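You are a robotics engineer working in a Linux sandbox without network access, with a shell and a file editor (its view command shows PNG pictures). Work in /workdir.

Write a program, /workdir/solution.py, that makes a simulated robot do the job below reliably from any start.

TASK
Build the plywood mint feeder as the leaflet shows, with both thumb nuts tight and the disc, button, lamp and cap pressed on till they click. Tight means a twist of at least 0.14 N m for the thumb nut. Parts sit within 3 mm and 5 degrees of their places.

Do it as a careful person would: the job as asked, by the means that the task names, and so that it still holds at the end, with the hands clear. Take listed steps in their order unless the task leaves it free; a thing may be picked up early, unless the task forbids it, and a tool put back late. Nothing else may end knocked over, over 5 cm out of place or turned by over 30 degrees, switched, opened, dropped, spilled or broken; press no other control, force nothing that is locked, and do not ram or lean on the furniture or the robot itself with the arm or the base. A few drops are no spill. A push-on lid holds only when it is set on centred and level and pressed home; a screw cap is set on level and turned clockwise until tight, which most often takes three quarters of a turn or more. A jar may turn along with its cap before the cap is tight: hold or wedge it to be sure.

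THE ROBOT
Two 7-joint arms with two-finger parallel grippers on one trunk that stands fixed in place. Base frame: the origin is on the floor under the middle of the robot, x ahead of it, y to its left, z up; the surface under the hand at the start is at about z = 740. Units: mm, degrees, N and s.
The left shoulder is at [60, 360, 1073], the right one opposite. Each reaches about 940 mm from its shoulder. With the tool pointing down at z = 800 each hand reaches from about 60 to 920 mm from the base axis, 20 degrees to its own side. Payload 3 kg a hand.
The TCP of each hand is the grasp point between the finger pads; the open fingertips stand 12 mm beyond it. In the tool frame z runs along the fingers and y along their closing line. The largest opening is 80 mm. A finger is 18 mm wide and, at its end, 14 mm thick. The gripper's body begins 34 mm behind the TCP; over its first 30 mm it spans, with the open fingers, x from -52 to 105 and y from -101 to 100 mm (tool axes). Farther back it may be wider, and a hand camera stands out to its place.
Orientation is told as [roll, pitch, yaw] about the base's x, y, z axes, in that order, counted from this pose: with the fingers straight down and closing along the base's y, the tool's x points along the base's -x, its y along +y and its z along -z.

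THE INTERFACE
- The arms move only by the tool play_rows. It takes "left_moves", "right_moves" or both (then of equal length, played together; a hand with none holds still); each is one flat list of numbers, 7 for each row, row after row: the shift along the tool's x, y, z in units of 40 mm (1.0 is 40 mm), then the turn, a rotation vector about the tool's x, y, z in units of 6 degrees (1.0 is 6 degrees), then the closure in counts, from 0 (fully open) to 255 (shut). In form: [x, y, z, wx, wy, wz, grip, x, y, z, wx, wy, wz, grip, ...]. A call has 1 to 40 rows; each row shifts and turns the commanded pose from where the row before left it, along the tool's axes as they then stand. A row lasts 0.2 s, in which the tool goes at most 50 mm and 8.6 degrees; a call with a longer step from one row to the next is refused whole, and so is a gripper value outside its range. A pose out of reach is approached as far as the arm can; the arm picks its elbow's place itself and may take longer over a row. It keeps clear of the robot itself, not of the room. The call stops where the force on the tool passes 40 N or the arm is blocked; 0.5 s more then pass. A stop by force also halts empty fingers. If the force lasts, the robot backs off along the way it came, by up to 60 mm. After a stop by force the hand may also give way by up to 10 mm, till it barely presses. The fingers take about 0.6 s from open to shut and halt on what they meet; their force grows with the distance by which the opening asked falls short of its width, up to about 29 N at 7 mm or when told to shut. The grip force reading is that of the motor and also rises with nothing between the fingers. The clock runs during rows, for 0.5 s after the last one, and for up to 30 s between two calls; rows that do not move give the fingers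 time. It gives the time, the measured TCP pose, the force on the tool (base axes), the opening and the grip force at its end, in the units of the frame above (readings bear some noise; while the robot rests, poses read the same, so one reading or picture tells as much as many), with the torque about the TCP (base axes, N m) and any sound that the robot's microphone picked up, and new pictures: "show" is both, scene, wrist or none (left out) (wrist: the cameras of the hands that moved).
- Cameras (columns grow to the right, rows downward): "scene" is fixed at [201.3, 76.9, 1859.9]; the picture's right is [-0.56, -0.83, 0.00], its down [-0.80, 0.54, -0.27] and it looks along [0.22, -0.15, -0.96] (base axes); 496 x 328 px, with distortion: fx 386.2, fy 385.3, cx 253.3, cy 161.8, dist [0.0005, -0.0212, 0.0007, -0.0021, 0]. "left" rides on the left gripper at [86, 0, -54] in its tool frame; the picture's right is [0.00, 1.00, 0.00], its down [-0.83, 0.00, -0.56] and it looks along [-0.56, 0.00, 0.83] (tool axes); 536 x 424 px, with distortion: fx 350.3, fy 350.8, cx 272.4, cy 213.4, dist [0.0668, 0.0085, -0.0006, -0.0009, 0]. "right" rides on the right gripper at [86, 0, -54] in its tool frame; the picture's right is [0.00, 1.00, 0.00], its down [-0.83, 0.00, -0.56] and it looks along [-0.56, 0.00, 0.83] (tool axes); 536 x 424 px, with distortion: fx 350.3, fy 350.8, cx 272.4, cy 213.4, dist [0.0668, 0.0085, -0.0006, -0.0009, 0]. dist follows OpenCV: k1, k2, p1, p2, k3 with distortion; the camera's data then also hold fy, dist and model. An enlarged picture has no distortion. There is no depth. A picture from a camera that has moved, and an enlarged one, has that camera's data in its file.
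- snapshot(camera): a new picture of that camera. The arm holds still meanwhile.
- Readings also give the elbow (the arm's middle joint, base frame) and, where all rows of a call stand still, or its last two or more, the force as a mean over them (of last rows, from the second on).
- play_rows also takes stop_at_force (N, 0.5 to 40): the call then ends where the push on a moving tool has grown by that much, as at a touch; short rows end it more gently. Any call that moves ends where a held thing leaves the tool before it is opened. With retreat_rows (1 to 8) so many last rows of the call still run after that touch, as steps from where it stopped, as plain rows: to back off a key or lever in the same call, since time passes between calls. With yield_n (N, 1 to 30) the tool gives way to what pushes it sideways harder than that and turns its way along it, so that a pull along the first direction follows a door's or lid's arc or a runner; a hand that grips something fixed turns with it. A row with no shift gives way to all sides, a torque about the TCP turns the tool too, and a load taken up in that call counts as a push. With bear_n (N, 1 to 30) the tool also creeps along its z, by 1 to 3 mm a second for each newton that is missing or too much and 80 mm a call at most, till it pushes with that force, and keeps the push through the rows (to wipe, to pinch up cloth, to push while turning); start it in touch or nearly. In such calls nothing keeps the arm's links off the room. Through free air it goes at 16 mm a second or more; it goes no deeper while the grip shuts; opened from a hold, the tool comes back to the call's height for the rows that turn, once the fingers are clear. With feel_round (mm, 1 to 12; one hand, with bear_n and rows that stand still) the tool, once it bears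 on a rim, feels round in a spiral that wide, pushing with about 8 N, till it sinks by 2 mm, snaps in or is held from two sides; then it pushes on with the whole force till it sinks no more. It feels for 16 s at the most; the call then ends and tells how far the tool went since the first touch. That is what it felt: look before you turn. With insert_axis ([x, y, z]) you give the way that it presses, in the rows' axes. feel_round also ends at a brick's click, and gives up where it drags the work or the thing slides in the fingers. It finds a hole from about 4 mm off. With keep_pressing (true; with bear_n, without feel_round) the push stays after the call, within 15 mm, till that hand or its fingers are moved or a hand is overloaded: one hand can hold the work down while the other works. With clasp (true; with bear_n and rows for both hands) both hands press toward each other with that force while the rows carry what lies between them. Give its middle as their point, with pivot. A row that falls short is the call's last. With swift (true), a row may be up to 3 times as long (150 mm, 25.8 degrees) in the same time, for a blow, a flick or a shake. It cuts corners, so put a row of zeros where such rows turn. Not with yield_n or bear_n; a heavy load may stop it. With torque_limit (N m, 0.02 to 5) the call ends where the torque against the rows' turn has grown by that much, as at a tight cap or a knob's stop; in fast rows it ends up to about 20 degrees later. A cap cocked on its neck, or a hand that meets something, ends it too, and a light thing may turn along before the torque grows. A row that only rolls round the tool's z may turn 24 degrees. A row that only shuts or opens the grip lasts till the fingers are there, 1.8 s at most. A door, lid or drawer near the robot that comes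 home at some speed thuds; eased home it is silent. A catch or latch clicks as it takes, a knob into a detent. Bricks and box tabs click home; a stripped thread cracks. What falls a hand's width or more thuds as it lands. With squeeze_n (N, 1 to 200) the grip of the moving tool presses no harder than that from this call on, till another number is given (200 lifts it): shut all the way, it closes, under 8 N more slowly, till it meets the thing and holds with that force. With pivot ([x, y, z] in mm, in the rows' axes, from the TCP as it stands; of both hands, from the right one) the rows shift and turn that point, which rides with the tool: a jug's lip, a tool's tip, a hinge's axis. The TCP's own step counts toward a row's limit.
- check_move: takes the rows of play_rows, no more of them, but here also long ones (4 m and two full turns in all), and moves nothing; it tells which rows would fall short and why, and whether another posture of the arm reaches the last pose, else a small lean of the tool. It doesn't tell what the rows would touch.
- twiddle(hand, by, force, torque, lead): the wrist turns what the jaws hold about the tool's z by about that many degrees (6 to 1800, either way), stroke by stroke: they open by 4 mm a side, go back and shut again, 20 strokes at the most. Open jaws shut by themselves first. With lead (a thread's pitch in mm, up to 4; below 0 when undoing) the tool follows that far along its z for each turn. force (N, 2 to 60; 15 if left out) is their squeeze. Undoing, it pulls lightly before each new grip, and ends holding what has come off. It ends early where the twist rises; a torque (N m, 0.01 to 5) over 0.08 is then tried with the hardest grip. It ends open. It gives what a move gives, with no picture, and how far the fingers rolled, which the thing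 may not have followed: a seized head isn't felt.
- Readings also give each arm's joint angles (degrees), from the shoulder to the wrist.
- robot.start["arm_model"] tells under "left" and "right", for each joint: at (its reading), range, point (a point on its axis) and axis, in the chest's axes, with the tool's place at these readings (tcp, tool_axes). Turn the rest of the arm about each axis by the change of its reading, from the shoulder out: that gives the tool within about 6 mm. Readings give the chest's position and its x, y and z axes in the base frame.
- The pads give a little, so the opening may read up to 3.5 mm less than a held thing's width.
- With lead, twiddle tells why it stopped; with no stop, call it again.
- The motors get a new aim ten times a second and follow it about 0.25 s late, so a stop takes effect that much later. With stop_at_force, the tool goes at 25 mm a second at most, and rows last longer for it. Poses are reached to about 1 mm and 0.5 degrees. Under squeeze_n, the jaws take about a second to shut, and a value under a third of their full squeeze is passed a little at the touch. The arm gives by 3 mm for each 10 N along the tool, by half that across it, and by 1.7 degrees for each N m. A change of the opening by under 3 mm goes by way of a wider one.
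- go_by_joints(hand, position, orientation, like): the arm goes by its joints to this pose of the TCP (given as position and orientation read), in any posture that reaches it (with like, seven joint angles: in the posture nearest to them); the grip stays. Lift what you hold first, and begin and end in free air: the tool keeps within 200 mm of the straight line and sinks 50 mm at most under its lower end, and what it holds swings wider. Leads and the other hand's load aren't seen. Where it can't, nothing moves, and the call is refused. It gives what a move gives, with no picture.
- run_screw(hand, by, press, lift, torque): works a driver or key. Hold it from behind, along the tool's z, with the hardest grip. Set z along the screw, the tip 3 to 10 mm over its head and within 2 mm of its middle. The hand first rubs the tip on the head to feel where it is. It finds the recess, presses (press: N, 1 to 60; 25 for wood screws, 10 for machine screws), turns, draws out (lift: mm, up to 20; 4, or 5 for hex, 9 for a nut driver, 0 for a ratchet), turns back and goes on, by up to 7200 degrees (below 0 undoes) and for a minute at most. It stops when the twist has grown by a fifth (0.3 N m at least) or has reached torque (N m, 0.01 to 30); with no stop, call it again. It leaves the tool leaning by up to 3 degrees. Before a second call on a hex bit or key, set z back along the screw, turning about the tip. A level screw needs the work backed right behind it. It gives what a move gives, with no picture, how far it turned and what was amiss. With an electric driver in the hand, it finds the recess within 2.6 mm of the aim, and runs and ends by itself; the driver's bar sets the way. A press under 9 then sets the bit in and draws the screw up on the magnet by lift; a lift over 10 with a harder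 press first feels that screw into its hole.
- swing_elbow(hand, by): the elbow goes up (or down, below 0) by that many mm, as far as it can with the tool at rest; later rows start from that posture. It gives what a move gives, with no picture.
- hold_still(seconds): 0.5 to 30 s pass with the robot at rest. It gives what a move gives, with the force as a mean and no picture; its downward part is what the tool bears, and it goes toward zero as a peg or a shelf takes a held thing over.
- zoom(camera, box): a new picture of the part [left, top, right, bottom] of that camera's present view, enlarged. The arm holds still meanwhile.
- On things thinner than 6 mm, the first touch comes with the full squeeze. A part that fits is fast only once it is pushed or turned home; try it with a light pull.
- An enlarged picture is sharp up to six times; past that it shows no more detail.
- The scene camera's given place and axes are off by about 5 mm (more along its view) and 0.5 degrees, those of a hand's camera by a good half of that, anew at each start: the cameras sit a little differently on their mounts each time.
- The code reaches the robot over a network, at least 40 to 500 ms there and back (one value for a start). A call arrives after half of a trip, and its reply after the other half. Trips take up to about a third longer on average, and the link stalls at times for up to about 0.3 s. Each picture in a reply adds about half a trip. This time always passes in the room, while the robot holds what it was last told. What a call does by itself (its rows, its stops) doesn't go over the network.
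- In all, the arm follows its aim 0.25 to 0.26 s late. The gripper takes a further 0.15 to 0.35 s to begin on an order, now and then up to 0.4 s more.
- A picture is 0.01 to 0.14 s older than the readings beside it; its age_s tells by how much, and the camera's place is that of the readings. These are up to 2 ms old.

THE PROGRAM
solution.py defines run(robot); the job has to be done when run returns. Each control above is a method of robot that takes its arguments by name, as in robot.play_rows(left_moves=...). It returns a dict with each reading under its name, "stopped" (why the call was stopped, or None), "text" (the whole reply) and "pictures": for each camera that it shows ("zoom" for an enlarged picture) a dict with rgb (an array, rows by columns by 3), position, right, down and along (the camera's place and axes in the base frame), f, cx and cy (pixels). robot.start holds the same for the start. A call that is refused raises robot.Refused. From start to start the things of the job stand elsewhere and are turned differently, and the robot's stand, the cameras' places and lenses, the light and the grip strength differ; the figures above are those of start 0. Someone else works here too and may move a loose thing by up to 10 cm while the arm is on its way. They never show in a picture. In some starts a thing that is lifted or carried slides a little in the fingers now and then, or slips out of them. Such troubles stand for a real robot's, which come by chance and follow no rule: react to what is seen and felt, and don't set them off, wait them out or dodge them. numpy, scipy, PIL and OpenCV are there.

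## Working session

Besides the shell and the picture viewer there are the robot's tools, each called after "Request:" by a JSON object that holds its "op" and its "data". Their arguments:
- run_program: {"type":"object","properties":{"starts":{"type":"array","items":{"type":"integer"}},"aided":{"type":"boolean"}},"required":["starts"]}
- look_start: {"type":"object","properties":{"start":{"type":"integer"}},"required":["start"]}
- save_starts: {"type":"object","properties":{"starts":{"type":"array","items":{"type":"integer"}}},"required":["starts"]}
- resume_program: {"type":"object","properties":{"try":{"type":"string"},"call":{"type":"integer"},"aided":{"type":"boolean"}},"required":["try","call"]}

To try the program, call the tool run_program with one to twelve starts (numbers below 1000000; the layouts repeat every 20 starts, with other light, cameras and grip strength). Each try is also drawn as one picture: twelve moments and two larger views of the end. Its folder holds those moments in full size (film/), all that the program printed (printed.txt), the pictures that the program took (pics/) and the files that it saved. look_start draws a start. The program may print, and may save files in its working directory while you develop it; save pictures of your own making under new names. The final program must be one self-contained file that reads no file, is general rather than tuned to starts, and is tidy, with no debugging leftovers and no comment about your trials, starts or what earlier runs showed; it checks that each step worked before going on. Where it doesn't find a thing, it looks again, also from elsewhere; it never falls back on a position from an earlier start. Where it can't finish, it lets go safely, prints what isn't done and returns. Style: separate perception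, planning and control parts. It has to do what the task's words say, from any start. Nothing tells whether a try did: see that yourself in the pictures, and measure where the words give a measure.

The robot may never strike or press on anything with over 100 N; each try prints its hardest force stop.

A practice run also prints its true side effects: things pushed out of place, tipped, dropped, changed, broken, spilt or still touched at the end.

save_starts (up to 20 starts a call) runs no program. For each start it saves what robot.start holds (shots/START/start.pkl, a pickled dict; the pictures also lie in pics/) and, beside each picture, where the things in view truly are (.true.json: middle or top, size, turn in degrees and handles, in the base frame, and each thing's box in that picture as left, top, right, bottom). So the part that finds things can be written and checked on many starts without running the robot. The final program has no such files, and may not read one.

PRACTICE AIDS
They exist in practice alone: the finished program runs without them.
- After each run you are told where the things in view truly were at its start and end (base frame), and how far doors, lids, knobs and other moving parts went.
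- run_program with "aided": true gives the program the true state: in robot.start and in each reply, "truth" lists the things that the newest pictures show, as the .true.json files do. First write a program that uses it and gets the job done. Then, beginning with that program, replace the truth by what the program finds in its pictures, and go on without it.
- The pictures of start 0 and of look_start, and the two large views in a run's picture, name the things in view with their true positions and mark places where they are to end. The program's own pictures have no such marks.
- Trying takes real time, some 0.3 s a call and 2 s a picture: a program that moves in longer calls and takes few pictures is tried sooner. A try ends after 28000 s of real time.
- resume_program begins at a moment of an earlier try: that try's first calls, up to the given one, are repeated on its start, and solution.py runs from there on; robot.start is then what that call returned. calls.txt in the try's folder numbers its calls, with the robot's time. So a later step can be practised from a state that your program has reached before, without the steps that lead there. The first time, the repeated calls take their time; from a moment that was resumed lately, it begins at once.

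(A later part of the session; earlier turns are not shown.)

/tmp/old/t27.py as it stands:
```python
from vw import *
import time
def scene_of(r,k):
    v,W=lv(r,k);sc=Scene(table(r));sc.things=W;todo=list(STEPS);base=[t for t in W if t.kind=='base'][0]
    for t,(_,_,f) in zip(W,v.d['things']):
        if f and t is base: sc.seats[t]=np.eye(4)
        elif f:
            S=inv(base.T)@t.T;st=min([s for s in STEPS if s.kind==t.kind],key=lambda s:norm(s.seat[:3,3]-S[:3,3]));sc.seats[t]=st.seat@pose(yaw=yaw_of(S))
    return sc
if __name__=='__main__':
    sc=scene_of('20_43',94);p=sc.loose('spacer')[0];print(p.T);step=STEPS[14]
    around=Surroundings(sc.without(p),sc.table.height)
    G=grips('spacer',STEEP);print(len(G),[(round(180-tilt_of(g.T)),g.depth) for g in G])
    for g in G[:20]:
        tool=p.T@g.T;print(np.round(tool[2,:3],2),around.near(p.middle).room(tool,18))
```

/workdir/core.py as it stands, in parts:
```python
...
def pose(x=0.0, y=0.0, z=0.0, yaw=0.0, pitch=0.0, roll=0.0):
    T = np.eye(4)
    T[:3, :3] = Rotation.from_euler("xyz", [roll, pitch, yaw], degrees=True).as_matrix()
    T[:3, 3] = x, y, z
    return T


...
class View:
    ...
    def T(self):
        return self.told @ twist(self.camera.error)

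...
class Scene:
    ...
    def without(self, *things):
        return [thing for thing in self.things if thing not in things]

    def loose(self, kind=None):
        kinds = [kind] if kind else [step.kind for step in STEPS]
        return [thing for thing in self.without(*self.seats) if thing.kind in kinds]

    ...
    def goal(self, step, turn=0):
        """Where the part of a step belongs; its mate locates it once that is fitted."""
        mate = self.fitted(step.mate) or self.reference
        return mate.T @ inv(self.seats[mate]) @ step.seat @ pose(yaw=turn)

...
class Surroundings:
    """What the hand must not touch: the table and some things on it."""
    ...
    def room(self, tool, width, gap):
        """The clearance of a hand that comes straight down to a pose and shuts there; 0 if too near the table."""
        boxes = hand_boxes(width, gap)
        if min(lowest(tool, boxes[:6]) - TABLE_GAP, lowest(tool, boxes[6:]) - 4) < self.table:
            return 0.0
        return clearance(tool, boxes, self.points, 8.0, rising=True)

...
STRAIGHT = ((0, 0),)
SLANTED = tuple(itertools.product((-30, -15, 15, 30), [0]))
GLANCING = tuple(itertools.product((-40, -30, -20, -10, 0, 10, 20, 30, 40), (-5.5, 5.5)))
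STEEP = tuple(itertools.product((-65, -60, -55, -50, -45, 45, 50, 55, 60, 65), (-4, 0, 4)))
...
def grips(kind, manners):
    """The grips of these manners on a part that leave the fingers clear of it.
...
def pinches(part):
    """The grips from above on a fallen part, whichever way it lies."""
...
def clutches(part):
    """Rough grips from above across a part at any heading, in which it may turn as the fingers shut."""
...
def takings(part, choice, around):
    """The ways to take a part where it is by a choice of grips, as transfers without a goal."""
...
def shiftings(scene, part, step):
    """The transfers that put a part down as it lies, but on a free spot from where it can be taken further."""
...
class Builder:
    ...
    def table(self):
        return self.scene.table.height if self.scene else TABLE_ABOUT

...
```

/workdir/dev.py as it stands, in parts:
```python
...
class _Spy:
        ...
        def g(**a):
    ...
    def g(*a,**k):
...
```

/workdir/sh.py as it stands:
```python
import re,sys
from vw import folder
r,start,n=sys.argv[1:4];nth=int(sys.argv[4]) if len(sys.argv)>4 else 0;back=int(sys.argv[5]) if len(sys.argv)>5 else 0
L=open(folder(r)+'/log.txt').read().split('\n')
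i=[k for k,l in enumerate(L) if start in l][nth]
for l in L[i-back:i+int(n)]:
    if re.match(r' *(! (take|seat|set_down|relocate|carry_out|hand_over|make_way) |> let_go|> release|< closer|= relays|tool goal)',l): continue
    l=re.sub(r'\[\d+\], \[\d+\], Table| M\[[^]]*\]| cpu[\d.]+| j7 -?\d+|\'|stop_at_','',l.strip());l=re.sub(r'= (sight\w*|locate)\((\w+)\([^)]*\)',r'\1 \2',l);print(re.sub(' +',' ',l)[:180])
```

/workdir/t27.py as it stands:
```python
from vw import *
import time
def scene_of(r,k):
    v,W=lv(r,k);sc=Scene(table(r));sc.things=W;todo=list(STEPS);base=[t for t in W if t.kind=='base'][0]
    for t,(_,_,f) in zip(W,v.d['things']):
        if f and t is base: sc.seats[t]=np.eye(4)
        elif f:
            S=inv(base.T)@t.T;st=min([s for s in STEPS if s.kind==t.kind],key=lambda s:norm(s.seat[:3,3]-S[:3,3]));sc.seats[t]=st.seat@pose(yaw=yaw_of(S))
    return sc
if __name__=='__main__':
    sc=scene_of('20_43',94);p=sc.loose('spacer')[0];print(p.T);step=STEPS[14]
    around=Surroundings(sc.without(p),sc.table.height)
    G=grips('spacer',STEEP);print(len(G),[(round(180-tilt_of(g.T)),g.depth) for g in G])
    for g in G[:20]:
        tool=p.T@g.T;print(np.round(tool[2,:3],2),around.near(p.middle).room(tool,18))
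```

Request:
{"op": "run_program", "data": {"starts": [139,144,146,147,148,149,150,151,152,153,154,155]}}

```text
start 139: the program ran to its end; ended at 769 s after 372 calls; force stops 0; side effects: none; picture: runs/034_start139/film.png
truly, at the start (base frame, mm): feeder base middle [531.0, 20.0, 751.0], turned -94.0 degrees; side wall middle [420.0, 225.0, 790.0], turned -90.0 degrees; side wall middle [420.0, 175.0, 790.0], turned -90.0 degrees; cross brace middle [432.0, 355.0, 758.0], turned -90.0 degrees; servo plate middle [510.0, 355.0, 759.0], turned -90.0 degrees; controller board middle [540.0, 201.0, 756.0], turned -90.0 degrees; block battery middle [672.0, 416.0, 749.0], turned -125.0 degrees; catch dish middle [667.0, 107.0, 750.0], turned -89.0 degrees; hopper bridge middle [382.0, 10.0, 759.0], turned 0.0 degrees; feeder deck middle [435.0, -240.0, 785.0], turned -90.0 degrees; servo middle [733.0, -262.0, 766.0], turned 154.0 degrees; spacer middle [663.0, -182.0, 752.0], turned 64.0 degrees; spacer middle [490.0, -118.0, 752.0], turned -173.0 degrees; hopper tube middle [597.0, -133.0, 782.0], turned 140.0 degrees; start button middle [675.0, -135.0, 756.0], turned -94.0 degrees; pilot lamp middle [646.0, -272.0, 756.0], turned -42.0 degrees
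truly, at the end (base frame, mm): feeder base middle [530.0, 20.0, 751.0], turned -94.0 degrees; side wall middle [534.0, 70.0, 791.0], turned 86.0 degrees; side wall middle [526.0, -30.0, 791.0], turned -94.0 degrees; block battery middle [536.0, 98.0, 756.0], turned -95.0 degrees; hopper bridge middle [425.0, 18.0, 757.0], turned -169.0 degrees; feeder deck middle [530.0, 20.0, 855.0], turned -94.0 degrees; spacer middle [470.0, -1.0, 850.0], turned -79.0 degrees; spacer middle [584.0, -10.0, 850.0], turned -111.0 degrees; hopper tube middle [597.0, -133.0, 782.0], turned 140.0 degrees; start button middle [502.0, -51.0, 836.0], turned -108.0 degrees; pilot lamp middle [546.0, -55.0, 836.0], turned 51.0 degrees; thumb nut middle [487.0, -472.0, 747.0], turned 55.0 degrees; thumb nut middle [601.0, -329.0, 752.0], turned -135.0 degrees; pocket disc middle [531.0, 30.0, 848.0], turned -94.0 degrees; hopper cap middle [500.0, -390.0, 746.0], turned -124.0 degrees
Taking up the dish again: the dish has left the left hand.
Taking up the plate again: the plate has left the left hand.
Taking up the disc again: the disc does not lie as it was first seen.
Taking up the disc again: the disc does not lie as it was first seen.
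Taking up the bridge again: the bridge has left the right hand.
Stopped: no grip brings the bridge to its place.  Not done: bridge, nut, nut, tube, cap.
calls 372 clock 769 real 1211 cpu 78

start 144: the program ran to its end; ended at 1069 s after 444 calls; force stops 0; side effects: none; picture: runs/034_start144/film.png
truly, at the start (base frame, mm): feeder base middle [420.0, -40.0, 751.0], turned -90.0 degrees; side wall middle [320.0, 175.0, 790.0], turned -90.0 degrees; side wall middle [320.0, 125.0, 790.0], turned -90.0 degrees; cross brace middle [332.0, 305.0, 758.0], turned -90.0 degrees; servo plate middle [410.0, 305.0, 759.0], turned -90.0 degrees; controller board middle [441.0, 147.0, 756.0], turned -93.0 degrees; block battery middle [562.0, 33.0, 749.0], turned -162.0 degrees; catch dish middle [276.0, -159.0, 750.0], turned 4.0 degrees; hopper bridge middle [282.0, -40.0, 759.0], turned 0.0 degrees; feeder deck middle [335.0, -290.0, 785.0], turned -90.0 degrees; servo middle [358.0, -473.0, 766.0], turned 21.0 degrees; spacer middle [476.0, -371.0, 757.0], turned 163.0 degrees; spacer middle [435.0, -452.0, 752.0], turned 45.0 degrees; hopper tube middle [541.0, -33.0, 782.0], turned 158.0 degrees; start button middle [563.0, -259.0, 756.0], turned 97.0 degrees; pilot lamp middle [508.0, -178.0, 756.0], turned 170.0 degrees
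truly, at the end (base frame, mm): feeder base middle [420.0, -40.0, 751.0], turned -90.0 degrees; side wall middle [420.0, 10.0, 791.0], turned -90.0 degrees; side wall middle [420.0, -90.0, 791.0], turned -90.0 degrees; hopper bridge middle [420.0, -66.0, 866.0], turned -90.0 degrees; feeder deck middle [420.0, -40.0, 855.0], turned -90.0 degrees; hopper tube middle [420.0, -65.0, 887.0], turned 113.0 degrees; start button middle [398.0, -113.0, 836.0], turned -98.0 degrees; pilot lamp middle [442.0, -113.0, 836.0], turned 165.0 degrees; thumb nut middle [363.0, -66.0, 876.0], turned 139.0 degrees; thumb nut middle [477.0, -66.0, 876.0], turned 171.0 degrees; pocket disc middle [420.0, -31.0, 848.0], turned -91.0 degrees; hopper cap middle [420.0, -65.0, 928.0], turned 174.0 degrees
The feeder is built.
calls 444 clock 1069 real 1728 cpu 66

start 146: the program ran to its end; ended at 1117 s after 476 calls; force stops 0; side effects: none; picture: runs/034_start146/film.png
truly, at the start (base frame, mm): feeder base middle [462.0, -38.0, 751.0], turned -79.0 degrees; side wall middle [370.0, 175.0, 790.0], turned -90.0 degrees; cross brace middle [338.0, 305.0, 758.0], turned -90.0 degrees; side wall middle [370.0, 125.0, 790.0], turned -90.0 degrees; cross brace middle [382.0, 305.0, 758.0], turned -90.0 degrees; servo plate middle [460.0, 305.0, 759.0], turned -90.0 degrees; controller board middle [494.0, 145.0, 756.0], turned -82.0 degrees; block battery middle [659.0, 314.0, 749.0], turned -93.0 degrees; catch dish middle [611.0, 52.0, 750.0], turned -167.0 degrees; hopper bridge middle [332.0, -40.0, 759.0], turned 0.0 degrees; feeder deck middle [385.0, -290.0, 785.0], turned -90.0 degrees; servo middle [712.0, -233.0, 766.0], turned -130.0 degrees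; spacer middle [408.0, -444.0, 752.0], turned -21.0 degrees; spacer middle [650.0, -294.0, 752.0], turned -144.0 degrees; hopper tube middle [535.0, 277.0, 782.0], turned 170.0 degrees; start button middle [613.0, -168.0, 756.0], turned 171.0 degrees
truly, at the end (base frame, mm): feeder base middle [462.0, -37.0, 751.0], turned -79.0 degrees; side wall middle [453.0, 12.0, 791.0], turned -79.0 degrees; cross brace middle [409.0, -48.0, 817.0], turned -79.0 degrees; side wall middle [472.0, -86.0, 791.0], turned -79.0 degrees; catch dish middle [425.0, -34.0, 757.0], turned -32.0 degrees; hopper bridge middle [467.0, -63.0, 866.0], turned -79.0 degrees; feeder deck middle [462.0, -37.0, 855.0], turned -79.0 degrees; spacer middle [411.0, -73.0, 850.0], turned 46.0 degrees; hopper tube middle [466.0, -63.0, 887.0], turned 165.0 degrees; start button middle [455.0, -113.0, 836.0], turned -86.0 degrees; pilot lamp middle [498.0, -105.0, 836.0], turned -154.0 degrees; thumb nut middle [523.0, -52.0, 876.0], turned -111.0 degrees; thumb nut middle [411.0, -74.0, 876.0], turned -27.0 degrees; pocket disc middle [460.0, -28.0, 848.0], turned -78.0 degrees; hopper cap middle [466.0, -63.0, 928.0], turned -82.0 degrees
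The feeder is built.
calls 476 clock 1117 real 1897 cpu 74

start 147: the program ran to its end; ended at 906 s after 444 calls; force stops 0; side effects: none; picture: runs/034_start147/film.png
truly, at the start (base frame, mm): feeder base middle [431.0, -12.0, 751.0], turned -88.0 degrees; side wall middle [320.0, 225.0, 790.0], turned -90.0 degrees; cross brace middle [288.0, 355.0, 758.0], turned -90.0 degrees; side wall middle [320.0, 175.0, 790.0], turned -90.0 degrees; cross brace middle [332.0, 355.0, 758.0], turned -90.0 degrees; servo plate middle [410.0, 355.0, 759.0], turned -90.0 degrees; controller board middle [532.0, 316.0, 746.0], turned -180.0 degrees; block battery middle [481.0, 419.0, 749.0], turned 127.0 degrees; catch dish middle [589.0, -10.0, 750.0], turned -97.0 degrees; hopper bridge middle [282.0, 10.0, 759.0], turned 0.0 degrees; feeder deck middle [335.0, -240.0, 785.0], turned -90.0 degrees; servo middle [231.0, -166.0, 766.0], turned -112.0 degrees; spacer middle [611.0, -170.0, 752.0], turned 73.0 degrees; spacer middle [601.0, -300.0, 752.0], turned -128.0 degrees; hopper tube middle [586.0, -102.0, 782.0], turned -137.0 degrees; start button middle [549.0, -165.0, 756.0], turned 107.0 degrees
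truly, at the end (base frame, mm): feeder base middle [431.0, -12.0, 751.0], turned -88.0 degrees; side wall middle [430.0, 38.0, 791.0], turned 92.0 degrees; side wall middle [433.0, -62.0, 791.0], turned -88.0 degrees; hopper bridge middle [431.0, -38.0, 866.0], turned -89.0 degrees; feeder deck middle [431.0, -12.0, 855.0], turned -89.0 degrees; hopper tube middle [432.0, -38.0, 887.0], turned -154.0 degrees; start button middle [411.0, -86.0, 836.0], turned 149.0 degrees; pilot lamp middle [455.0, -84.0, 836.0], turned -47.0 degrees; thumb nut middle [375.0, -39.0, 876.0], turned 49.0 degrees; thumb nut middle [489.0, -37.0, 876.0], turned -110.0 degrees; pocket disc middle [432.0, -2.0, 848.0], turned -87.0 degrees; hopper cap middle [432.0, -38.0, 928.0], turned 67.0 degrees
The feeder is built.
calls 444 clock 906 real 1771 cpu 69

start 148: the program ran to its end; ended at 1029 s after 489 calls; force stops 0; side effects: none; picture: runs/034_start148/film.png
truly, at the start (base frame, mm): feeder base middle [497.0, -112.0, 751.0], turned 108.0 degrees; side wall middle [370.0, 125.0, 790.0], turned -90.0 degrees; cross brace middle [338.0, 255.0, 758.0], turned -90.0 degrees; side wall middle [370.0, 75.0, 790.0], turned -90.0 degrees; cross brace middle [382.0, 255.0, 758.0], turned -90.0 degrees; servo plate middle [460.0, 255.0, 759.0], turned -90.0 degrees; controller board middle [310.0, 24.0, 746.0], turned -10.0 degrees; block battery middle [569.0, 307.0, 749.0], turned 142.0 degrees; catch dish middle [557.0, 220.0, 750.0], turned 157.0 degrees; hopper bridge middle [332.0, -90.0, 759.0], turned 0.0 degrees; feeder deck middle [385.0, -340.0, 785.0], turned -90.0 degrees; servo middle [482.0, 60.0, 766.0], turned 176.0 degrees; spacer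 middle [684.0, -434.0, 752.0], turned 122.0 degrees; spacer middle [288.0, -249.0, 752.0], turned -63.0 degrees; hopper tube middle [635.0, -309.0, 782.0], turned -90.0 degrees; start button middle [636.0, -434.0, 756.0], turned -63.0 degrees
truly, at the end (base frame, mm): feeder base middle [497.0, -112.0, 751.0], turned 108.0 degrees; side wall middle [512.0, -160.0, 791.0], turned -72.0 degrees; cross brace middle [548.0, -95.0, 817.0], turned -72.0 degrees; side wall middle [481.0, -64.0, 791.0], turned 108.0 degrees; cross brace middle [445.0, -128.0, 817.0], turned -72.0 degrees; servo plate middle [497.0, -112.0, 817.0], turned -72.0 degrees; hopper bridge middle [488.0, -88.0, 866.0], turned -72.0 degrees; feeder deck middle [496.0, -112.0, 855.0], turned 108.0 degrees; spacer middle [542.0, -70.0, 850.0], turned 88.0 degrees; spacer middle [434.0, -105.0, 850.0], turned -82.0 degrees; hopper tube middle [488.0, -88.0, 887.0], turned -11.0 degrees; start button middle [495.0, -36.0, 836.0], turned 120.0 degrees; pilot lamp middle [453.0, -49.0, 836.0], turned 169.0 degrees; thumb nut middle [542.0, -70.0, 876.0], turned 35.0 degrees; thumb nut middle [434.0, -105.0, 876.0], turned 160.0 degrees; pocket disc middle [500.0, -122.0, 848.0], turned 108.0 degrees
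The feeder is built.
calls 489 clock 1029 real 1772 cpu 77

start 149: the program ran to its end; ended at 1006 s after 512 calls; force stops 0; side effects: none; picture: runs/034_start149/film.png
truly, at the start (base frame, mm): feeder base middle [529.0, 28.0, 751.0], turned -94.0 degrees; side wall middle [420.0, 225.0, 790.0], turned -90.0 degrees; cross brace middle [388.0, 355.0, 758.0], turned -90.0 degrees; side wall middle [420.0, 175.0, 790.0], turned -90.0 degrees; cross brace middle [432.0, 355.0, 758.0], turned -90.0 degrees; servo plate middle [510.0, 355.0, 759.0], turned -90.0 degrees; controller board middle [536.0, 196.0, 756.0], turned -87.0 degrees; block battery middle [710.0, 367.0, 749.0], turned -75.0 degrees; catch dish middle [673.0, 78.0, 750.0], turned -87.0 degrees; hopper bridge middle [382.0, 10.0, 759.0], turned 0.0 degrees; feeder deck middle [435.0, -240.0, 785.0], turned -90.0 degrees; servo middle [553.0, -411.0, 750.0], turned 173.0 degrees; spacer middle [538.0, -157.0, 752.0], turned 45.0 degrees; spacer middle [425.0, -11.0, 752.0], turned 91.0 degrees; hopper tube middle [649.0, -87.0, 782.0], turned 15.0 degrees; start button middle [384.0, -100.0, 756.0], turned 31.0 degrees
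truly, at the end (base frame, mm): feeder base middle [529.0, 28.0, 751.0], turned -94.0 degrees; side wall middle [526.0, -22.0, 791.0], turned -94.0 degrees; side wall middle [533.0, 78.0, 791.0], turned -94.0 degrees; catch dish middle [494.0, 40.0, 757.0], turned 132.0 degrees; hopper bridge middle [528.0, 1.0, 866.0], turned -94.0 degrees; feeder deck middle [529.0, 28.0, 855.0], turned -94.0 degrees; hopper tube middle [527.0, 1.0, 887.0], turned -80.0 degrees; start button middle [502.0, -44.0, 836.0], turned 147.0 degrees; pilot lamp middle [546.0, -47.0, 836.0], turned -121.0 degrees; thumb nut middle [584.0, -2.0, 876.0], turned -107.0 degrees; thumb nut middle [471.0, 6.0, 876.0], turned -116.0 degrees; pocket disc middle [531.0, 38.0, 848.0], turned -94.0 degrees; hopper cap middle [527.0, 1.0, 928.0], turned -20.0 degrees
Taking up the dish again: the dish has left the left hand.
The feeder is built.
calls 512 clock 1006 real 1826 cpu 78

start 150: the program ran to its end; ended at 1054 s after 478 calls; force stops 0; side effects: none; picture: runs/034_start150/film.png
truly, at the start (base frame, mm): feeder base middle [626.0, -28.0, 751.0], turned -95.0 degrees; side wall middle [520.0, 175.0, 790.0], turned -90.0 degrees; cross brace middle [488.0, 305.0, 758.0], turned -90.0 degrees; side wall middle [520.0, 125.0, 790.0], turned -90.0 degrees; cross brace middle [532.0, 305.0, 758.0], turned -90.0 degrees; servo plate middle [610.0, 305.0, 759.0], turned -90.0 degrees; controller board middle [645.0, 158.0, 756.0], turned -97.0 degrees; block battery middle [763.0, 316.0, 749.0], turned -120.0 degrees; catch dish middle [765.0, 50.0, 750.0], turned -18.0 degrees; hopper bridge middle [482.0, -40.0, 759.0], turned 0.0 degrees; feeder deck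 middle [535.0, -290.0, 785.0], turned -90.0 degrees; servo middle [775.0, -387.0, 766.0], turned -68.0 degrees; spacer middle [635.0, -204.0, 752.0], turned -11.0 degrees; spacer middle [744.0, -441.0, 752.0], turned 28.0 degrees; hopper tube middle [769.0, -175.0, 782.0], turned 104.0 degrees; start button middle [702.0, -454.0, 756.0], turned 62.0 degrees
truly, at the end (base frame, mm): feeder base middle [626.0, -28.0, 751.0], turned -95.0 degrees; side wall middle [621.0, -77.0, 791.0], turned 84.0 degrees; side wall middle [631.0, 22.0, 791.0], turned -95.0 degrees; hopper bridge middle [623.0, -53.0, 866.0], turned -96.0 degrees; feeder deck middle [626.0, -27.0, 855.0], turned -96.0 degrees; hopper tube middle [623.0, -53.0, 887.0], turned 7.0 degrees; start button middle [597.0, -98.0, 836.0], turned 23.0 degrees; pilot lamp middle [641.0, -102.0, 836.0], turned -131.0 degrees; thumb nut middle [680.0, -58.0, 876.0], turned 41.0 degrees; thumb nut middle [567.0, -47.0, 876.0], turned 10.0 degrees; pocket disc middle [627.0, -18.0, 848.0], turned -95.0 degrees; hopper cap middle [623.0, -53.0, 928.0], turned 143.0 degrees
Taking up the dish again: the fingers do not close on the dish as they should.
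Taking up the dish again: the dish does not lie as it was first seen.
The feeder is built.
calls 478 clock 1054 real 1789 cpu 70

start 151: the program ran to its end; ended at 1150 s after 540 calls; force stops 0; side effects: none; picture: runs/034_start151/film.png
truly, at the start (base frame, mm): feeder base middle [428.0, -91.0, 751.0], turned -96.0 degrees; side wall middle [320.0, 125.0, 790.0], turned -90.0 degrees; cross brace middle [288.0, 255.0, 758.0], turned -90.0 degrees; side wall middle [320.0, 75.0, 790.0], turned -90.0 degrees; cross brace middle [332.0, 255.0, 758.0], turned -90.0 degrees; servo plate middle [410.0, 255.0, 759.0], turned -90.0 degrees; controller board middle [440.0, 101.0, 756.0], turned -90.0 degrees; block battery middle [562.0, 256.0, 749.0], turned 44.0 degrees; catch dish middle [565.0, -10.0, 750.0], turned 166.0 degrees; hopper bridge middle [282.0, -90.0, 759.0], turned 0.0 degrees; feeder deck middle [335.0, -340.0, 785.0], turned -90.0 degrees; servo middle [258.0, -207.0, 766.0], turned -176.0 degrees; spacer middle [220.0, -247.0, 752.0], turned -74.0 degrees; spacer middle [690.0, -416.0, 752.0], turned -79.0 degrees; hopper tube middle [558.0, -145.0, 782.0], turned 22.0 degrees; start button middle [563.0, -524.0, 756.0], turned -98.0 degrees
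truly, at the end (base frame, mm): feeder base middle [425.0, -95.0, 751.0], turned -95.0 degrees; side wall middle [430.0, -45.0, 791.0], turned 84.0 degrees; side wall middle [420.0, -145.0, 791.0], turned -96.0 degrees; catch dish middle [391.0, -81.0, 757.0], turned -100.0 degrees; hopper bridge middle [423.0, -121.0, 866.0], turned -96.0 degrees; feeder deck middle [425.0, -95.0, 855.0], turned -95.0 degrees; hopper tube middle [423.0, -121.0, 887.0], turned -152.0 degrees; start button middle [396.0, -166.0, 836.0], turned 72.0 degrees; pilot lamp middle [440.0, -170.0, 836.0], turned -147.0 degrees; thumb nut middle [366.0, -116.0, 876.0], turned -174.0 degrees; thumb nut middle [479.0, -126.0, 876.0], turned -87.0 degrees; pocket disc middle [426.0, -84.0, 848.0], turned -94.0 degrees; hopper cap middle [423.0, -121.0, 928.0], turned -153.0 degrees
Taking up the lamp again: the fingers do not get to the lamp.
Taking up the nut again: the nut does not lie as it was first seen.
The feeder is built.
calls 540 clock 1150 real 1941 cpu 64

start 152: the program ran to its end; ended at 1143 s after 447 calls; force stops 0; side effects: none; picture: runs/034_start152/film.png
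truly, at the start (base frame, mm): feeder base middle [418.0, -30.0, 751.0], turned -89.0 degrees; side wall middle [320.0, 175.0, 790.0], turned -90.0 degrees; side wall middle [320.0, 125.0, 790.0], turned -90.0 degrees; cross brace middle [332.0, 305.0, 758.0], turned -90.0 degrees; servo plate middle [410.0, 305.0, 759.0], turned -90.0 degrees; controller board middle [435.0, 152.0, 756.0], turned -90.0 degrees; block battery middle [366.0, 423.0, 749.0], turned -78.0 degrees; catch dish middle [578.0, -26.0, 750.0], turned -21.0 degrees; hopper bridge middle [282.0, -40.0, 759.0], turned 0.0 degrees; feeder deck middle [335.0, -290.0, 785.0], turned -90.0 degrees; servo middle [485.0, -240.0, 769.0], turned -90.0 degrees; spacer middle [450.0, -434.0, 752.0], turned -102.0 degrees; spacer middle [460.0, -518.0, 752.0], turned 9.0 degrees; hopper tube middle [579.0, -269.0, 782.0], turned -70.0 degrees; start button middle [552.0, -205.0, 756.0], turned -27.0 degrees; pilot lamp middle [544.0, -350.0, 756.0], turned 178.0 degrees
truly, at the end (base frame, mm): feeder base middle [417.0, -30.0, 751.0], turned -89.0 degrees; side wall middle [417.0, 20.0, 791.0], turned 91.0 degrees; side wall middle [418.0, -80.0, 791.0], turned -89.0 degrees; hopper bridge middle [417.0, -56.0, 866.0], turned -89.0 degrees; feeder deck middle [417.0, -30.0, 855.0], turned -89.0 degrees; hopper tube middle [417.0, -57.0, 887.0], turned -112.0 degrees; start button middle [396.0, -103.0, 836.0], turned -18.0 degrees; pilot lamp middle [440.0, -103.0, 836.0], turned 58.0 degrees; thumb nut middle [474.0, -55.0, 876.0], turned 68.0 degrees; thumb nut middle [360.0, -57.0, 876.0], turned -48.0 degrees; pocket disc middle [417.0, -20.0, 848.0], turned -89.0 degrees; hopper cap middle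 [417.0, -57.0, 928.0], turned -113.0 degrees
The feeder is built.
calls 447 clock 1143 real 1943 cpu 63

start 153: the program ran to its end; ended at 941 s after 427 calls; force stops 0; side effects: none; picture: runs/034_start153/film.png
truly, at the start (base frame, mm): feeder base middle [529.0, -88.0, 751.0], turned -89.0 degrees; side wall middle [420.0, 125.0, 790.0], turned -90.0 degrees; cross brace middle [388.0, 255.0, 758.0], turned -90.0 degrees; side wall middle [420.0, 75.0, 790.0], turned -90.0 degrees; cross brace middle [432.0, 255.0, 758.0], turned -90.0 degrees; servo plate middle [510.0, 255.0, 759.0], turned -90.0 degrees; controller board middle [536.0, 109.0, 756.0], turned -94.0 degrees; block battery middle [579.0, 230.0, 749.0], turned 6.0 degrees; catch dish middle [665.0, -40.0, 750.0], turned -16.0 degrees; hopper bridge middle [382.0, -90.0, 759.0], turned 0.0 degrees; feeder deck middle [435.0, -340.0, 785.0], turned -90.0 degrees; servo middle [684.0, -323.0, 766.0], turned 173.0 degrees; spacer middle [802.0, -405.0, 752.0], turned 137.0 degrees; spacer middle [547.0, -521.0, 752.0], turned 103.0 degrees; hopper tube middle [357.0, 25.0, 782.0], turned 36.0 degrees; start button middle [716.0, -386.0, 756.0], turned 69.0 degrees
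truly, at the end (base frame, mm): feeder base middle [529.0, -88.0, 751.0], turned -89.0 degrees; side wall middle [529.0, -38.0, 791.0], turned 91.0 degrees; side wall middle [530.0, -138.0, 791.0], turned -89.0 degrees; catch dish middle [493.0, -78.0, 757.0], turned 134.0 degrees; hopper bridge middle [530.0, -114.0, 866.0], turned 91.0 degrees; feeder deck middle [529.0, -88.0, 855.0], turned -89.0 degrees; hopper tube middle [529.0, -114.0, 887.0], turned -74.0 degrees; start button middle [508.0, -161.0, 836.0], turned -145.0 degrees; pilot lamp middle [552.0, -160.0, 836.0], turned -169.0 degrees; thumb nut middle [472.0, -114.0, 876.0], turned -149.0 degrees; thumb nut middle [586.0, -113.0, 876.0], turned -178.0 degrees; pocket disc middle [529.0, -78.0, 848.0], turned -89.0 degrees; hopper cap middle [529.0, -114.0, 928.0], turned 54.0 degrees
The feeder is built.
calls 427 clock 941 real 1714 cpu 67

start 154: the program ran to its end; ended at 1074 s after 458 calls; force stops 0; side effects: none; picture: runs/034_start154/film.png
truly, at the start (base frame, mm): feeder base middle [654.0, 56.0, 751.0], turned -148.0 degrees; side wall middle [520.0, 275.0, 790.0], turned -90.0 degrees; cross brace middle [488.0, 405.0, 758.0], turned -90.0 degrees; side wall middle [520.0, 225.0, 790.0], turned -90.0 degrees; cross brace middle [532.0, 405.0, 758.0], turned -90.0 degrees; servo plate middle [610.0, 405.0, 759.0], turned -90.0 degrees; controller board middle [640.0, 251.0, 756.0], turned -90.0 degrees; block battery middle [673.0, 493.0, 749.0], turned 118.0 degrees; catch dish middle [834.0, 383.0, 750.0], turned -143.0 degrees; hopper bridge middle [482.0, 60.0, 759.0], turned 0.0 degrees; feeder deck middle [535.0, -190.0, 785.0], turned -90.0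 degrees; servo middle [541.0, -332.0, 766.0], turned -176.0 degrees; spacer middle [498.0, -41.0, 752.0], turned 129.0 degrees; spacer middle [590.0, -310.0, 752.0], turned 88.0 degrees; hopper tube middle [680.0, 352.0, 782.0], turned -176.0 degrees; start button middle [651.0, -390.0, 756.0], turned -135.0 degrees
truly, at the end (base frame, mm): feeder base middle [654.0, 56.0, 751.0], turned -148.0 degrees; side wall middle [612.0, 30.0, 791.0], turned -148.0 degrees; hopper bridge middle [632.0, 43.0, 866.0], turned 31.0 degrees; feeder deck middle [654.0, 56.0, 855.0], turned -148.0 degrees; hopper tube middle [631.0, 42.0, 887.0], turned -55.0 degrees; start button middle [580.0, 36.0, 836.0], turned -39.0 degrees; pilot lamp middle [604.0, -1.0, 836.0], turned -125.0 degrees; thumb nut middle [662.0, -6.0, 876.0], turned 28.0 degrees; thumb nut middle [602.0, 91.0, 876.0], turned -166.0 degrees; pocket disc middle [662.0, 61.0, 848.0], turned -148.0 degrees; hopper cap middle [631.0, 42.0, 928.0], turned 79.0 degrees
The feeder is built.
calls 458 clock 1074 real 1806 cpu 82

start 155: the program ran to its end; ended at 1045 s after 493 calls; force stops 1, the hardest at 40 N; side effects: none; picture: runs/034_start155/film.png
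truly, at the start (base frame, mm): feeder base middle [475.0, 64.0, 751.0], turned -91.0 degrees; side wall middle [370.0, 275.0, 790.0], turned -90.0 degrees; cross brace middle [338.0, 405.0, 758.0], turned -90.0 degrees; side wall middle [370.0, 225.0, 790.0], turned -90.0 degrees; cross brace middle [382.0, 405.0, 758.0], turned -90.0 degrees; servo plate middle [460.0, 405.0, 759.0], turned -90.0 degrees; controller board middle [490.0, 251.0, 756.0], turned -90.0 degrees; block battery middle [592.0, 443.0, 749.0], turned -120.0 degrees; catch dish middle [564.0, 362.0, 750.0], turned 180.0 degrees; hopper bridge middle [332.0, 60.0, 759.0], turned 0.0 degrees; feeder deck middle [385.0, -190.0, 785.0], turned -90.0 degrees; servo middle [624.0, -58.0, 766.0], turned 91.0 degrees; spacer middle [291.0, -33.0, 752.0], turned -160.0 degrees; spacer middle [580.0, -37.0, 752.0], turned 102.0 degrees; hopper tube middle [349.0, -60.0, 782.0], turned 171.0 degrees; start button middle [533.0, -273.0, 761.0], turned -80.0 degrees
truly, at the end (base frame, mm): feeder base middle [475.0, 64.0, 751.0], turned -92.0 degrees; side wall middle [477.0, 114.0, 791.0], turned 88.0 degrees; cross brace middle [421.0, 65.0, 817.0], turned -92.0 degrees; side wall middle [474.0, 14.0, 791.0], turned 88.0 degrees; cross brace middle [529.0, 62.0, 817.0], turned -92.0 degrees; servo plate middle [475.0, 64.0, 817.0], turned -92.0 degrees; controller board middle [510.0, 64.0, 763.0], turned -92.0 degrees; block battery middle [477.0, 142.0, 756.0], turned -92.0 degrees; catch dish middle [439.0, 75.0, 757.0], turned 61.0 degrees; hopper bridge middle [474.0, 38.0, 866.0], turned 88.0 degrees; feeder deck middle [475.0, 64.0, 855.0], turned -92.0 degrees; spacer middle [417.0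, 40.0, 850.0], turned -162.0 degrees; hopper tube middle [474.0, 38.0, 887.0], turned -120.0 degrees; start button middle [451.0, -8.0, 836.0], turned 2.0 degrees; pilot lamp middle [495.0, -10.0, 836.0], turned 179.0 degrees; thumb nut middle [417.0, 40.0, 876.0], turned -135.0 degrees
Taking up the lamp again: stopped in row 1 (right hand): the force on the tool passed its limit at 40 N (the readings are from after the stop); the commanded pose is now the measured one.
The feeder is built.
calls 493 clock 1045 real 1820 cpu 69
```

```bash
cd /workdir; python3 sh.py 34_139 'the bridge has left' 50 0 16 | cut -c1-220; echo ------; python3 sh.py 34_155 'passed its limit' 22 0 26 | cut -c1-260
```

```text
#342 694s R6 [584.5 -9. 918.7] F[ 0.5 0.2 -0.1] w20.0
= sight_feeder(view95, 0.50) -> True deck(529.7 20.2 831.7 y-94.1 t0.0) 
sight_fitted spacer, view95) -> True (583.8 -9.7 837.7 y-154.1 t0.0) 
> attempt(step:bridge)
> take(way[bridge right w58 gap66 room7.4 c3.9 lean0 (527.8 -5.8 862.5 y85.9 t0.0)])
#345 702s R25 [382.6 -29.9 831.2] F[ 0.6 0.3 -0.6] w65.3
sight bridge, view96, 110) -> True (382.6 10.3 756.0 y0.1 t0.0) 
> grasp(bridge(382.6 10.3 756.0 y0.1 t0.0), Grip, 740.00)
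#347 705s R4 [383.2 -30.7 779.6] F[0.3 0.2 0.7] w65.3 {force: 4}
#348 706s R1 [382.4 -29.4 779.8] F[ 0.2 1.1 -0.4] w65.3 {force: 4}
#349 708s R7 [381.8 -28.9 767.9] F[ 0.4 0.3 -1.8] w65.3 {force: 5}
#350 709s R2 [381.9 -28.7 769. ] F[-0.2 -0.4 0.5] w65.3 {force: 5}
#351 711s R1 [381.7 -28.4 769.1] F[ 0.7 -0.6 -0.4] w56.5
#352 713s R3 [380.9 -30. 799.4] F[0.4 0.6 0.8] w56.5 {force: 12}
> seat(right, step:bridge, 180.00)
#353 716s R16 [465.3 -15.8 910.4] F[0.6 0. 0. ] w0.0 STOP stopped in row 11 (right hand): the held thing left the tool; the commanded pose is now the measured one thud heard: thud
! attempt Setback the bridge has left the right hand
#354 717s R1 [464.8 -16.1 910.5] F[ 0.1 0.9 -0.4] w66.4
#355 719s R6 [464.5 -15.7 971. ] F[ 0.1 0.6 -0.9] w66.4
> seek(bridge(382.6 10.3 756.0 y0.1 t0.0), [425.58 -3.45 760. ])
> closer([425.58 -3.45 760. ], 400)
#356 721s R6 [ 400.2 -24.6 1068. ] F[ 0.6 -0.1 0.7] w79.9
= find(bridge, , [425.58 -3.45 760. ], 300) -> Finding bridge(427.5 20.5 740.0 y-165.8 t0.0) match 0.61
= glimpse(bridge(382.6 10.3 756.0 y0.1 t0.0), [view97], [425.58 -3.45 760. ]) -> [1] [[428. 21. 743.]]
> look_round(bridge(382.6 10.3 756.0 y0.1 t0.0), [427.52 20.57 743. ])
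#358 725s R12 [406.6 24.3 884.6] F[0. 0.5 1. ] w79.9
#360 730s R18 [427.3 20.6 909.6] F[ 0.8 -0.3 -0.4] w79.9
#362 734s R17 [455.8 20.9 905.2] F[ 0.7 -0.3 -0.1] w79.9
= sight_feeder(view98, 0.70) -> True deck(530.4 20.0 831.5 y-94.3 t0.0) 
= find(bridge, , [427.52 20.57 743. ], 60) -> Finding bridge(425.9 19.1 740.0 y12.8 t0.0) match 0.33
= find_fallen(bridge, , [427.52 20.57 743. ], 60, []) -> Finding bridge(424.3 18.0 754.0 y10.7 t19.6) match 0.90 edges 0.90
locate bridge, [3], [427.52 20.57 743. ], 0.00) -> True (424.3 18.0 754.0 y10.7 t19.6) 
< look_round True
> attempt(step:bridge)
> make_way([1], step:bridge)
= blockers(Scene, bridge(424.3 18.0 754.0 y10.7 t19.6), step:bridge) -> [] 
= relocations(Scene, bridge(424.3 18.0 754.0 y10.7 t19.6), step:bridge, [29]) -> [] 
> seek(bridge(424.3 18.0 754.0 y10.7 t19.6), [425.11 18.53 756.76])
> closer([425.11 18.53 756.76], 400)
#364 741s R7 [ 461.6 18.7 1064.2] F[-0.4 -0.1 -0.3] w79.9
= find(bridge, , [425.11 18.53 756.76], 300) -> Finding bridge(420.9 18.5 740.0 y-169.6 t0.0) match 0.70
= glimpse(bridge(424.3 18.0 754.0 y10.7 t19.6), [view101], [425.11 18.53 756.76]) -> [1] [[421. 19. 743.]]
> look_round(bridge(424.3 18.0 754.0 y10.7 t19.6), [420.92 18.52 743. ])
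#366 749s R31 [403.2 24.7 884.6] F[ 0.7 0.4 -0.4] w79.9
#368 754s R18 [420.3 18.8 911. ] F[-0.2 0. -0.3] w79.9
#370 758s R17 [449.2 19.1 905. ] F[-0.1 0.5 0.6] w79.9
= sight_feeder(view102, 0.70) -> True deck(530.4 19.9 831.6 y-94.4 t0.0) 
= find(bridge, , [420.92 18.52 743. ], 60) -> Finding bridge(425.7 18.6 756.0 y13.0 t0.0) match 0.34
= find_fallen(bridge, , [420.92 18.52 743. ], 60, []) -> Finding bridge(424.3 17.8 753.9 y10.7 t19.5) match 0.94 edges 0.94
locate bridge, [3], [420.92 18.52 743. ], 0.00) -> True (424.3 17.8 753.9 y10.7 t19.5) 
< look_round True
> attempt(step:bridge)
> make_way([1], step:bridge)
= blockers(Scene, bridge(424.3 17.8 753.9 y10.7 t19.5), step:bridge) -> [] 
= relocations(Scene, bridge(424.3 17.8 753.9 y10.7 t19.5), step:bridge, [29]) -> [] 
! attempt Failure no grip brings the bridge to its place
> withdraw()
------
#245 504s R1 [ 531.9 -275.1 784.4] F[ 0.5 -0.8 -0.1] w14.5
#246 506s R3 [ 531.9 -275.8 814.4] F[0.2 0.3 0.9] w14.5 {force: 12}
> seat(right, step:button, -0.00)
#247 510s R14 [448.6 -7.1 912.1] F[ 0. -0.1 -0.2] w14.5
sight_held button, view66, False) -> 0.77 (447.5 -7.0 873.2 y-92.1 t1.2) 
= sight_feeder(view67, 0.50) -> True deck(475.0 62.9 831.4 y-91.7 t0.0) 
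> insert((450.9 -9.4 819.5 y-91.7 t0.0), 18.00, [2], True, None)
#250 513s R3 [453.1 -9.2 877.8] F[ 0. 0. -0.4] w14.5 {force: 4}
#251 514s R1 [452.6 -9.1 879.5] F[-0.3 0.8 -0.3] w14.5 {force: 4}
#252 515s R1 [451.4 -9.3 878.4] F[-1.1 0.1 -0.2] w14.5 {force: 4}
#253 518s R13 [451.5 -9.9 859.7] F[ 0.4 -0.2 0. ] w14.5 {force: 4} TOUCH snap heard: snap
< insert True
#254 520s R1 [451.2 -10.2 859.7] F[0. 0.1 1.5] w22.6
#255 521s R6 [451.9 -10.9 920.2] F[ 0.5 0.5 -0.7] w22.6
= sight_feeder(view68, 0.50) -> True deck(475.3 62.9 831.7 y-91.8 t0.0) 
sight_fitted button, view68) -> True (450.2 -9.3 819.8 y-91.8 t0.0) 
> attempt(step:lamp)
> take(way[lamp right w16 gap28 room8.0 c2.7 lean0 (495.0 -10.7 819.8 y118.2 t0.0)])
#258 526s R15 [ 405.3 -340.8 836.2] F[-0.3 -0.5 0.2] w28.3
sight lamp, view69, 110) -> True (404.8 -341.3 740.0 y49.5 t0.0) 
> grasp(lamp(404.8 -341.3 740.0 y49.5 t0.0), Grip, 740.00)
#260 529s R4 [ 406.1 -341.1 789.7] F[ 0.2 -0.5 0.3] w28.3 {force: 4}
#261 530s R1 [ 404.4 -339.8 788.8] F[-0.1 -0.2 -0.1] w28.3 {force: 4}
#262 533s R9 [ 403.6 -340.3 773.5] F[ 1.5 -0.3 -0.3] w28.3 {force: 5}
#263 534s R1 [ 403.3 -340.3 774.3] F[-0.7 -0.4 3. ] w14.9 STOP stopped in row 1 (right hand): the force on the tool passed its limit at 40 N (the readings are from after the stop);
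! grasp Setback stopped in row 1 (right hand): the force on the tool passed its limit at 40 N (the readings are from after the stop); the commanded pose is now the measured one
! attempt Setback stopped in row 1 (right hand): the force on the tool passed its limit at 40 N (the readings are from after the stop); the commanded pose is now the measured one
#264 536s R1 [ 404.6 -340.4 774.6] F[-0.1 -0.5 -0.2] w28.1
#265 537s R6 [ 403.8 -340.5 833.8] F[ 0.5 -1.5 0.5] w28.1
> attempt(step:lamp)
> take(way[lamp right w16 gap28 room8.0 c2.7 lean0 (495.0 -10.7 819.8 y118.2 t0.0)])
#267 544s R28 [ 404. -340.6 834.7] F[0.3 1. 0.3] w28.1
sight lamp, view70, 110) -> True (405.3 -341.1 740.0 y48.4 t0.0) 
> grasp(lamp(405.3 -341.1 740.0 y48.4 t0.0), Grip, 740.00)
#269 547s R4 [ 404.2 -341.3 789.5] F[ 0.1 0.1 -0.5] w28.1 {force: 4}
#270 548s R1 [ 405.1 -340.1 787.8] F[ 0.2 -0.3 -0.1] w28.1 {force: 4}
#271 550s R8 [ 405.4 -339.6 774.7] F[ 0.4 0.6 -0.7] w28.1 {force: 5}
#272 552s R1 [ 405.6 -339.5 775. ] F[ 0.3 -0.3 0.7] w14.8
#273 554s R3 [ 405.2 -340.1 804.6] F[ 0.2 0.7 -0.4] w14.8 {force: 12}
> seat(right, step:lamp, -150.00)
#274 558s R17 [494.8 -8.6 910.1] F[-0.8 0.5 -0.7] w14.8
sight_held lamp, view71, False) -> 0.87 (495.6 -8.7 875.6 y118.0 t1.6) 
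```

```bash
cd /workdir && python3 vw.py 34_139:101,102,103,104:bridge && cp v/a.png v/b.png && python3 vw.py 34_155:69,70:lamp; grep -n '#263' runs/034_start155/log.txt | cut -c1-500; grep -n -A3 '^263\|^ *263' runs/034_start155/calls.txt | cut -c1-400
```

```text
429:      #263 534s   R1 [ 403.3 -340.3  774.3] F[-0.7 -0.4  3. ] M[-0.03  0.03 -0.04] w14.9 j7 -106  STOP stopped in row 1 (right hand): the force on the tool passed its limit at 40 N (the readings are from after the stop); the commanded pose is now the measured one  
263:263 533.8 s play_rows
264-264 535.5 s play_rows
265-265 537.4 s play_rows
266-266 537.8 s check_move
```

View /workdir/v/b.png

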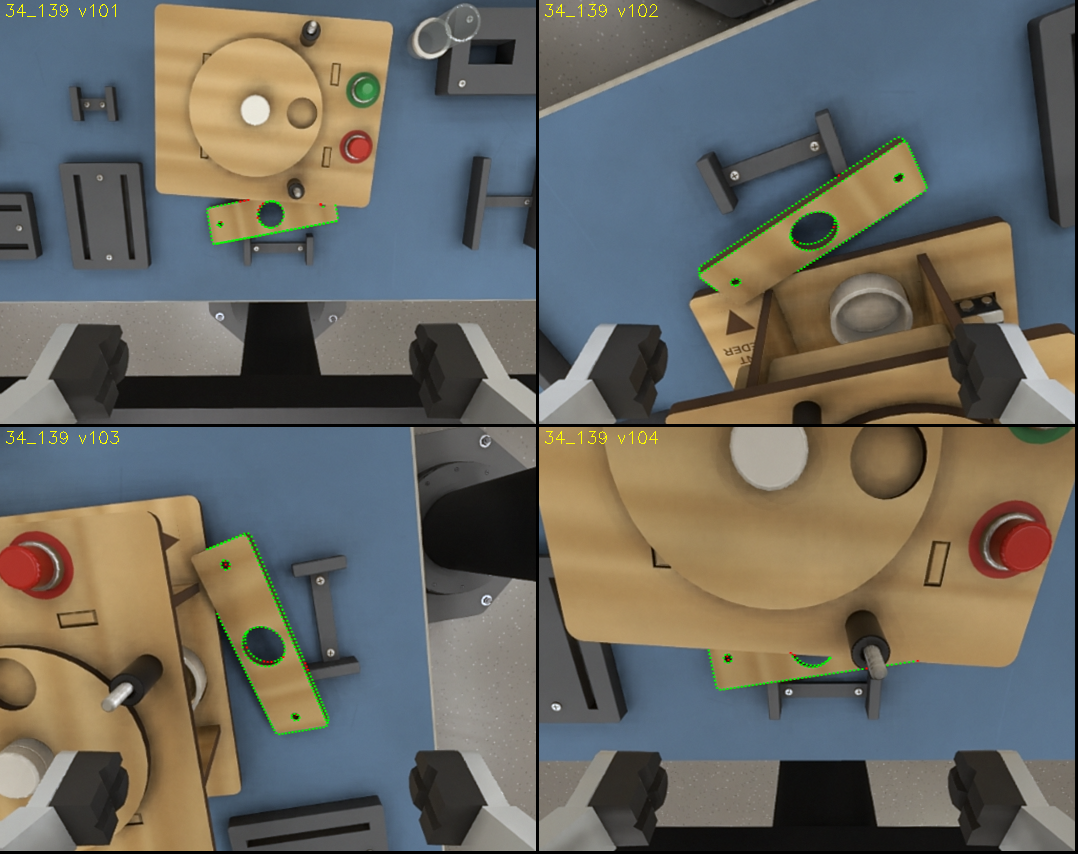

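View /workdir/v/a.png

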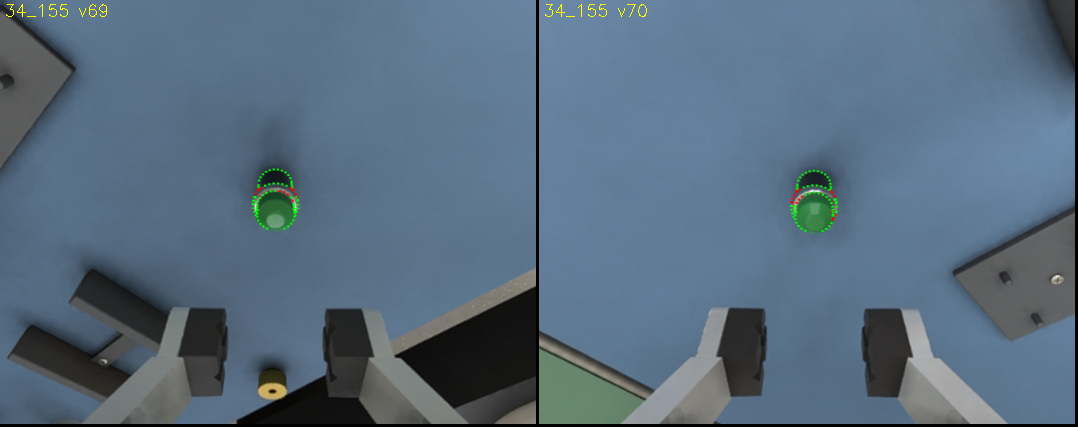

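```bash
cd /workdir && cat > t69.py <<'EOF'
from t27 import *
import core
sc=scene_of('34_139',104);p=sc.loose('bridge')[0];step=sc.due;print(step.kind,p.T.round(2))
p.T=pose(424.3,17.8,753.9)@pose()@np.r_[np.c_[p.T[:3,:3],np.zeros(3)],[[0,0,0,1]]]
around=Surroundings(sc.without(p),sc.table.height)
for name,G in (('straight',grips('bridge',STRAIGHT)),('slanted',grips('bridge',SLANTED)),('glancing',grips('bridge',GLANCING)),('steep',grips('bridge',STEEP)),('pinch',pinches(p)),('clutch',clutches(p))):
    W=list(takings(p,G,around));print(name,len(G),len(W))
    near=around.near(p.middle)
    R=[near.room(p.T@g.T,g.width,min(g.gaps)) for g in G];print('   best room',max(R,default=0),sum(r>=1 for r in R))
t=time.time();W=shiftings(sc,p,step);print(len(W),time.time()-t)
for w in W[:12]: print(w.side,round(w.grip.width),w.gap,w.grip.depth,round(w.room,1),round(w.cost,1),w.taken[:3,2].round(2),w.taken[:3,1].round(2),w.taken[:3,3].round(),w.goal[:3,3].round())
EOF
python3 t69.py; cat drops.py | head -60
```

```text
bridge [[  0.93  -0.22   0.29 424.28]
 [  0.18   0.97   0.17  18.05]
 [ -0.32  -0.11   0.94 753.95]
 [  0.     0.     0.     1.  ]]
straight 30 0
   best room 0.0 0
slanted 112 0
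   best room 0.0 0
glancing 330 1
   best room 7.163520812988281 1
steep 290 6
   best room 8.0 6
pinch 36 0
   best room 0.0 0
clutch 169 0
   best room 0.0 0
0 0.2605586051940918
_DROPS={60:'dish wall plate button spacer nut cap'.split(),63:'battery brace servo lamp bridge tube'.split(),70:'board brace deck disc nut cap'.split(),73:'wall wall brace disc spacer tube nut'.split()}
```

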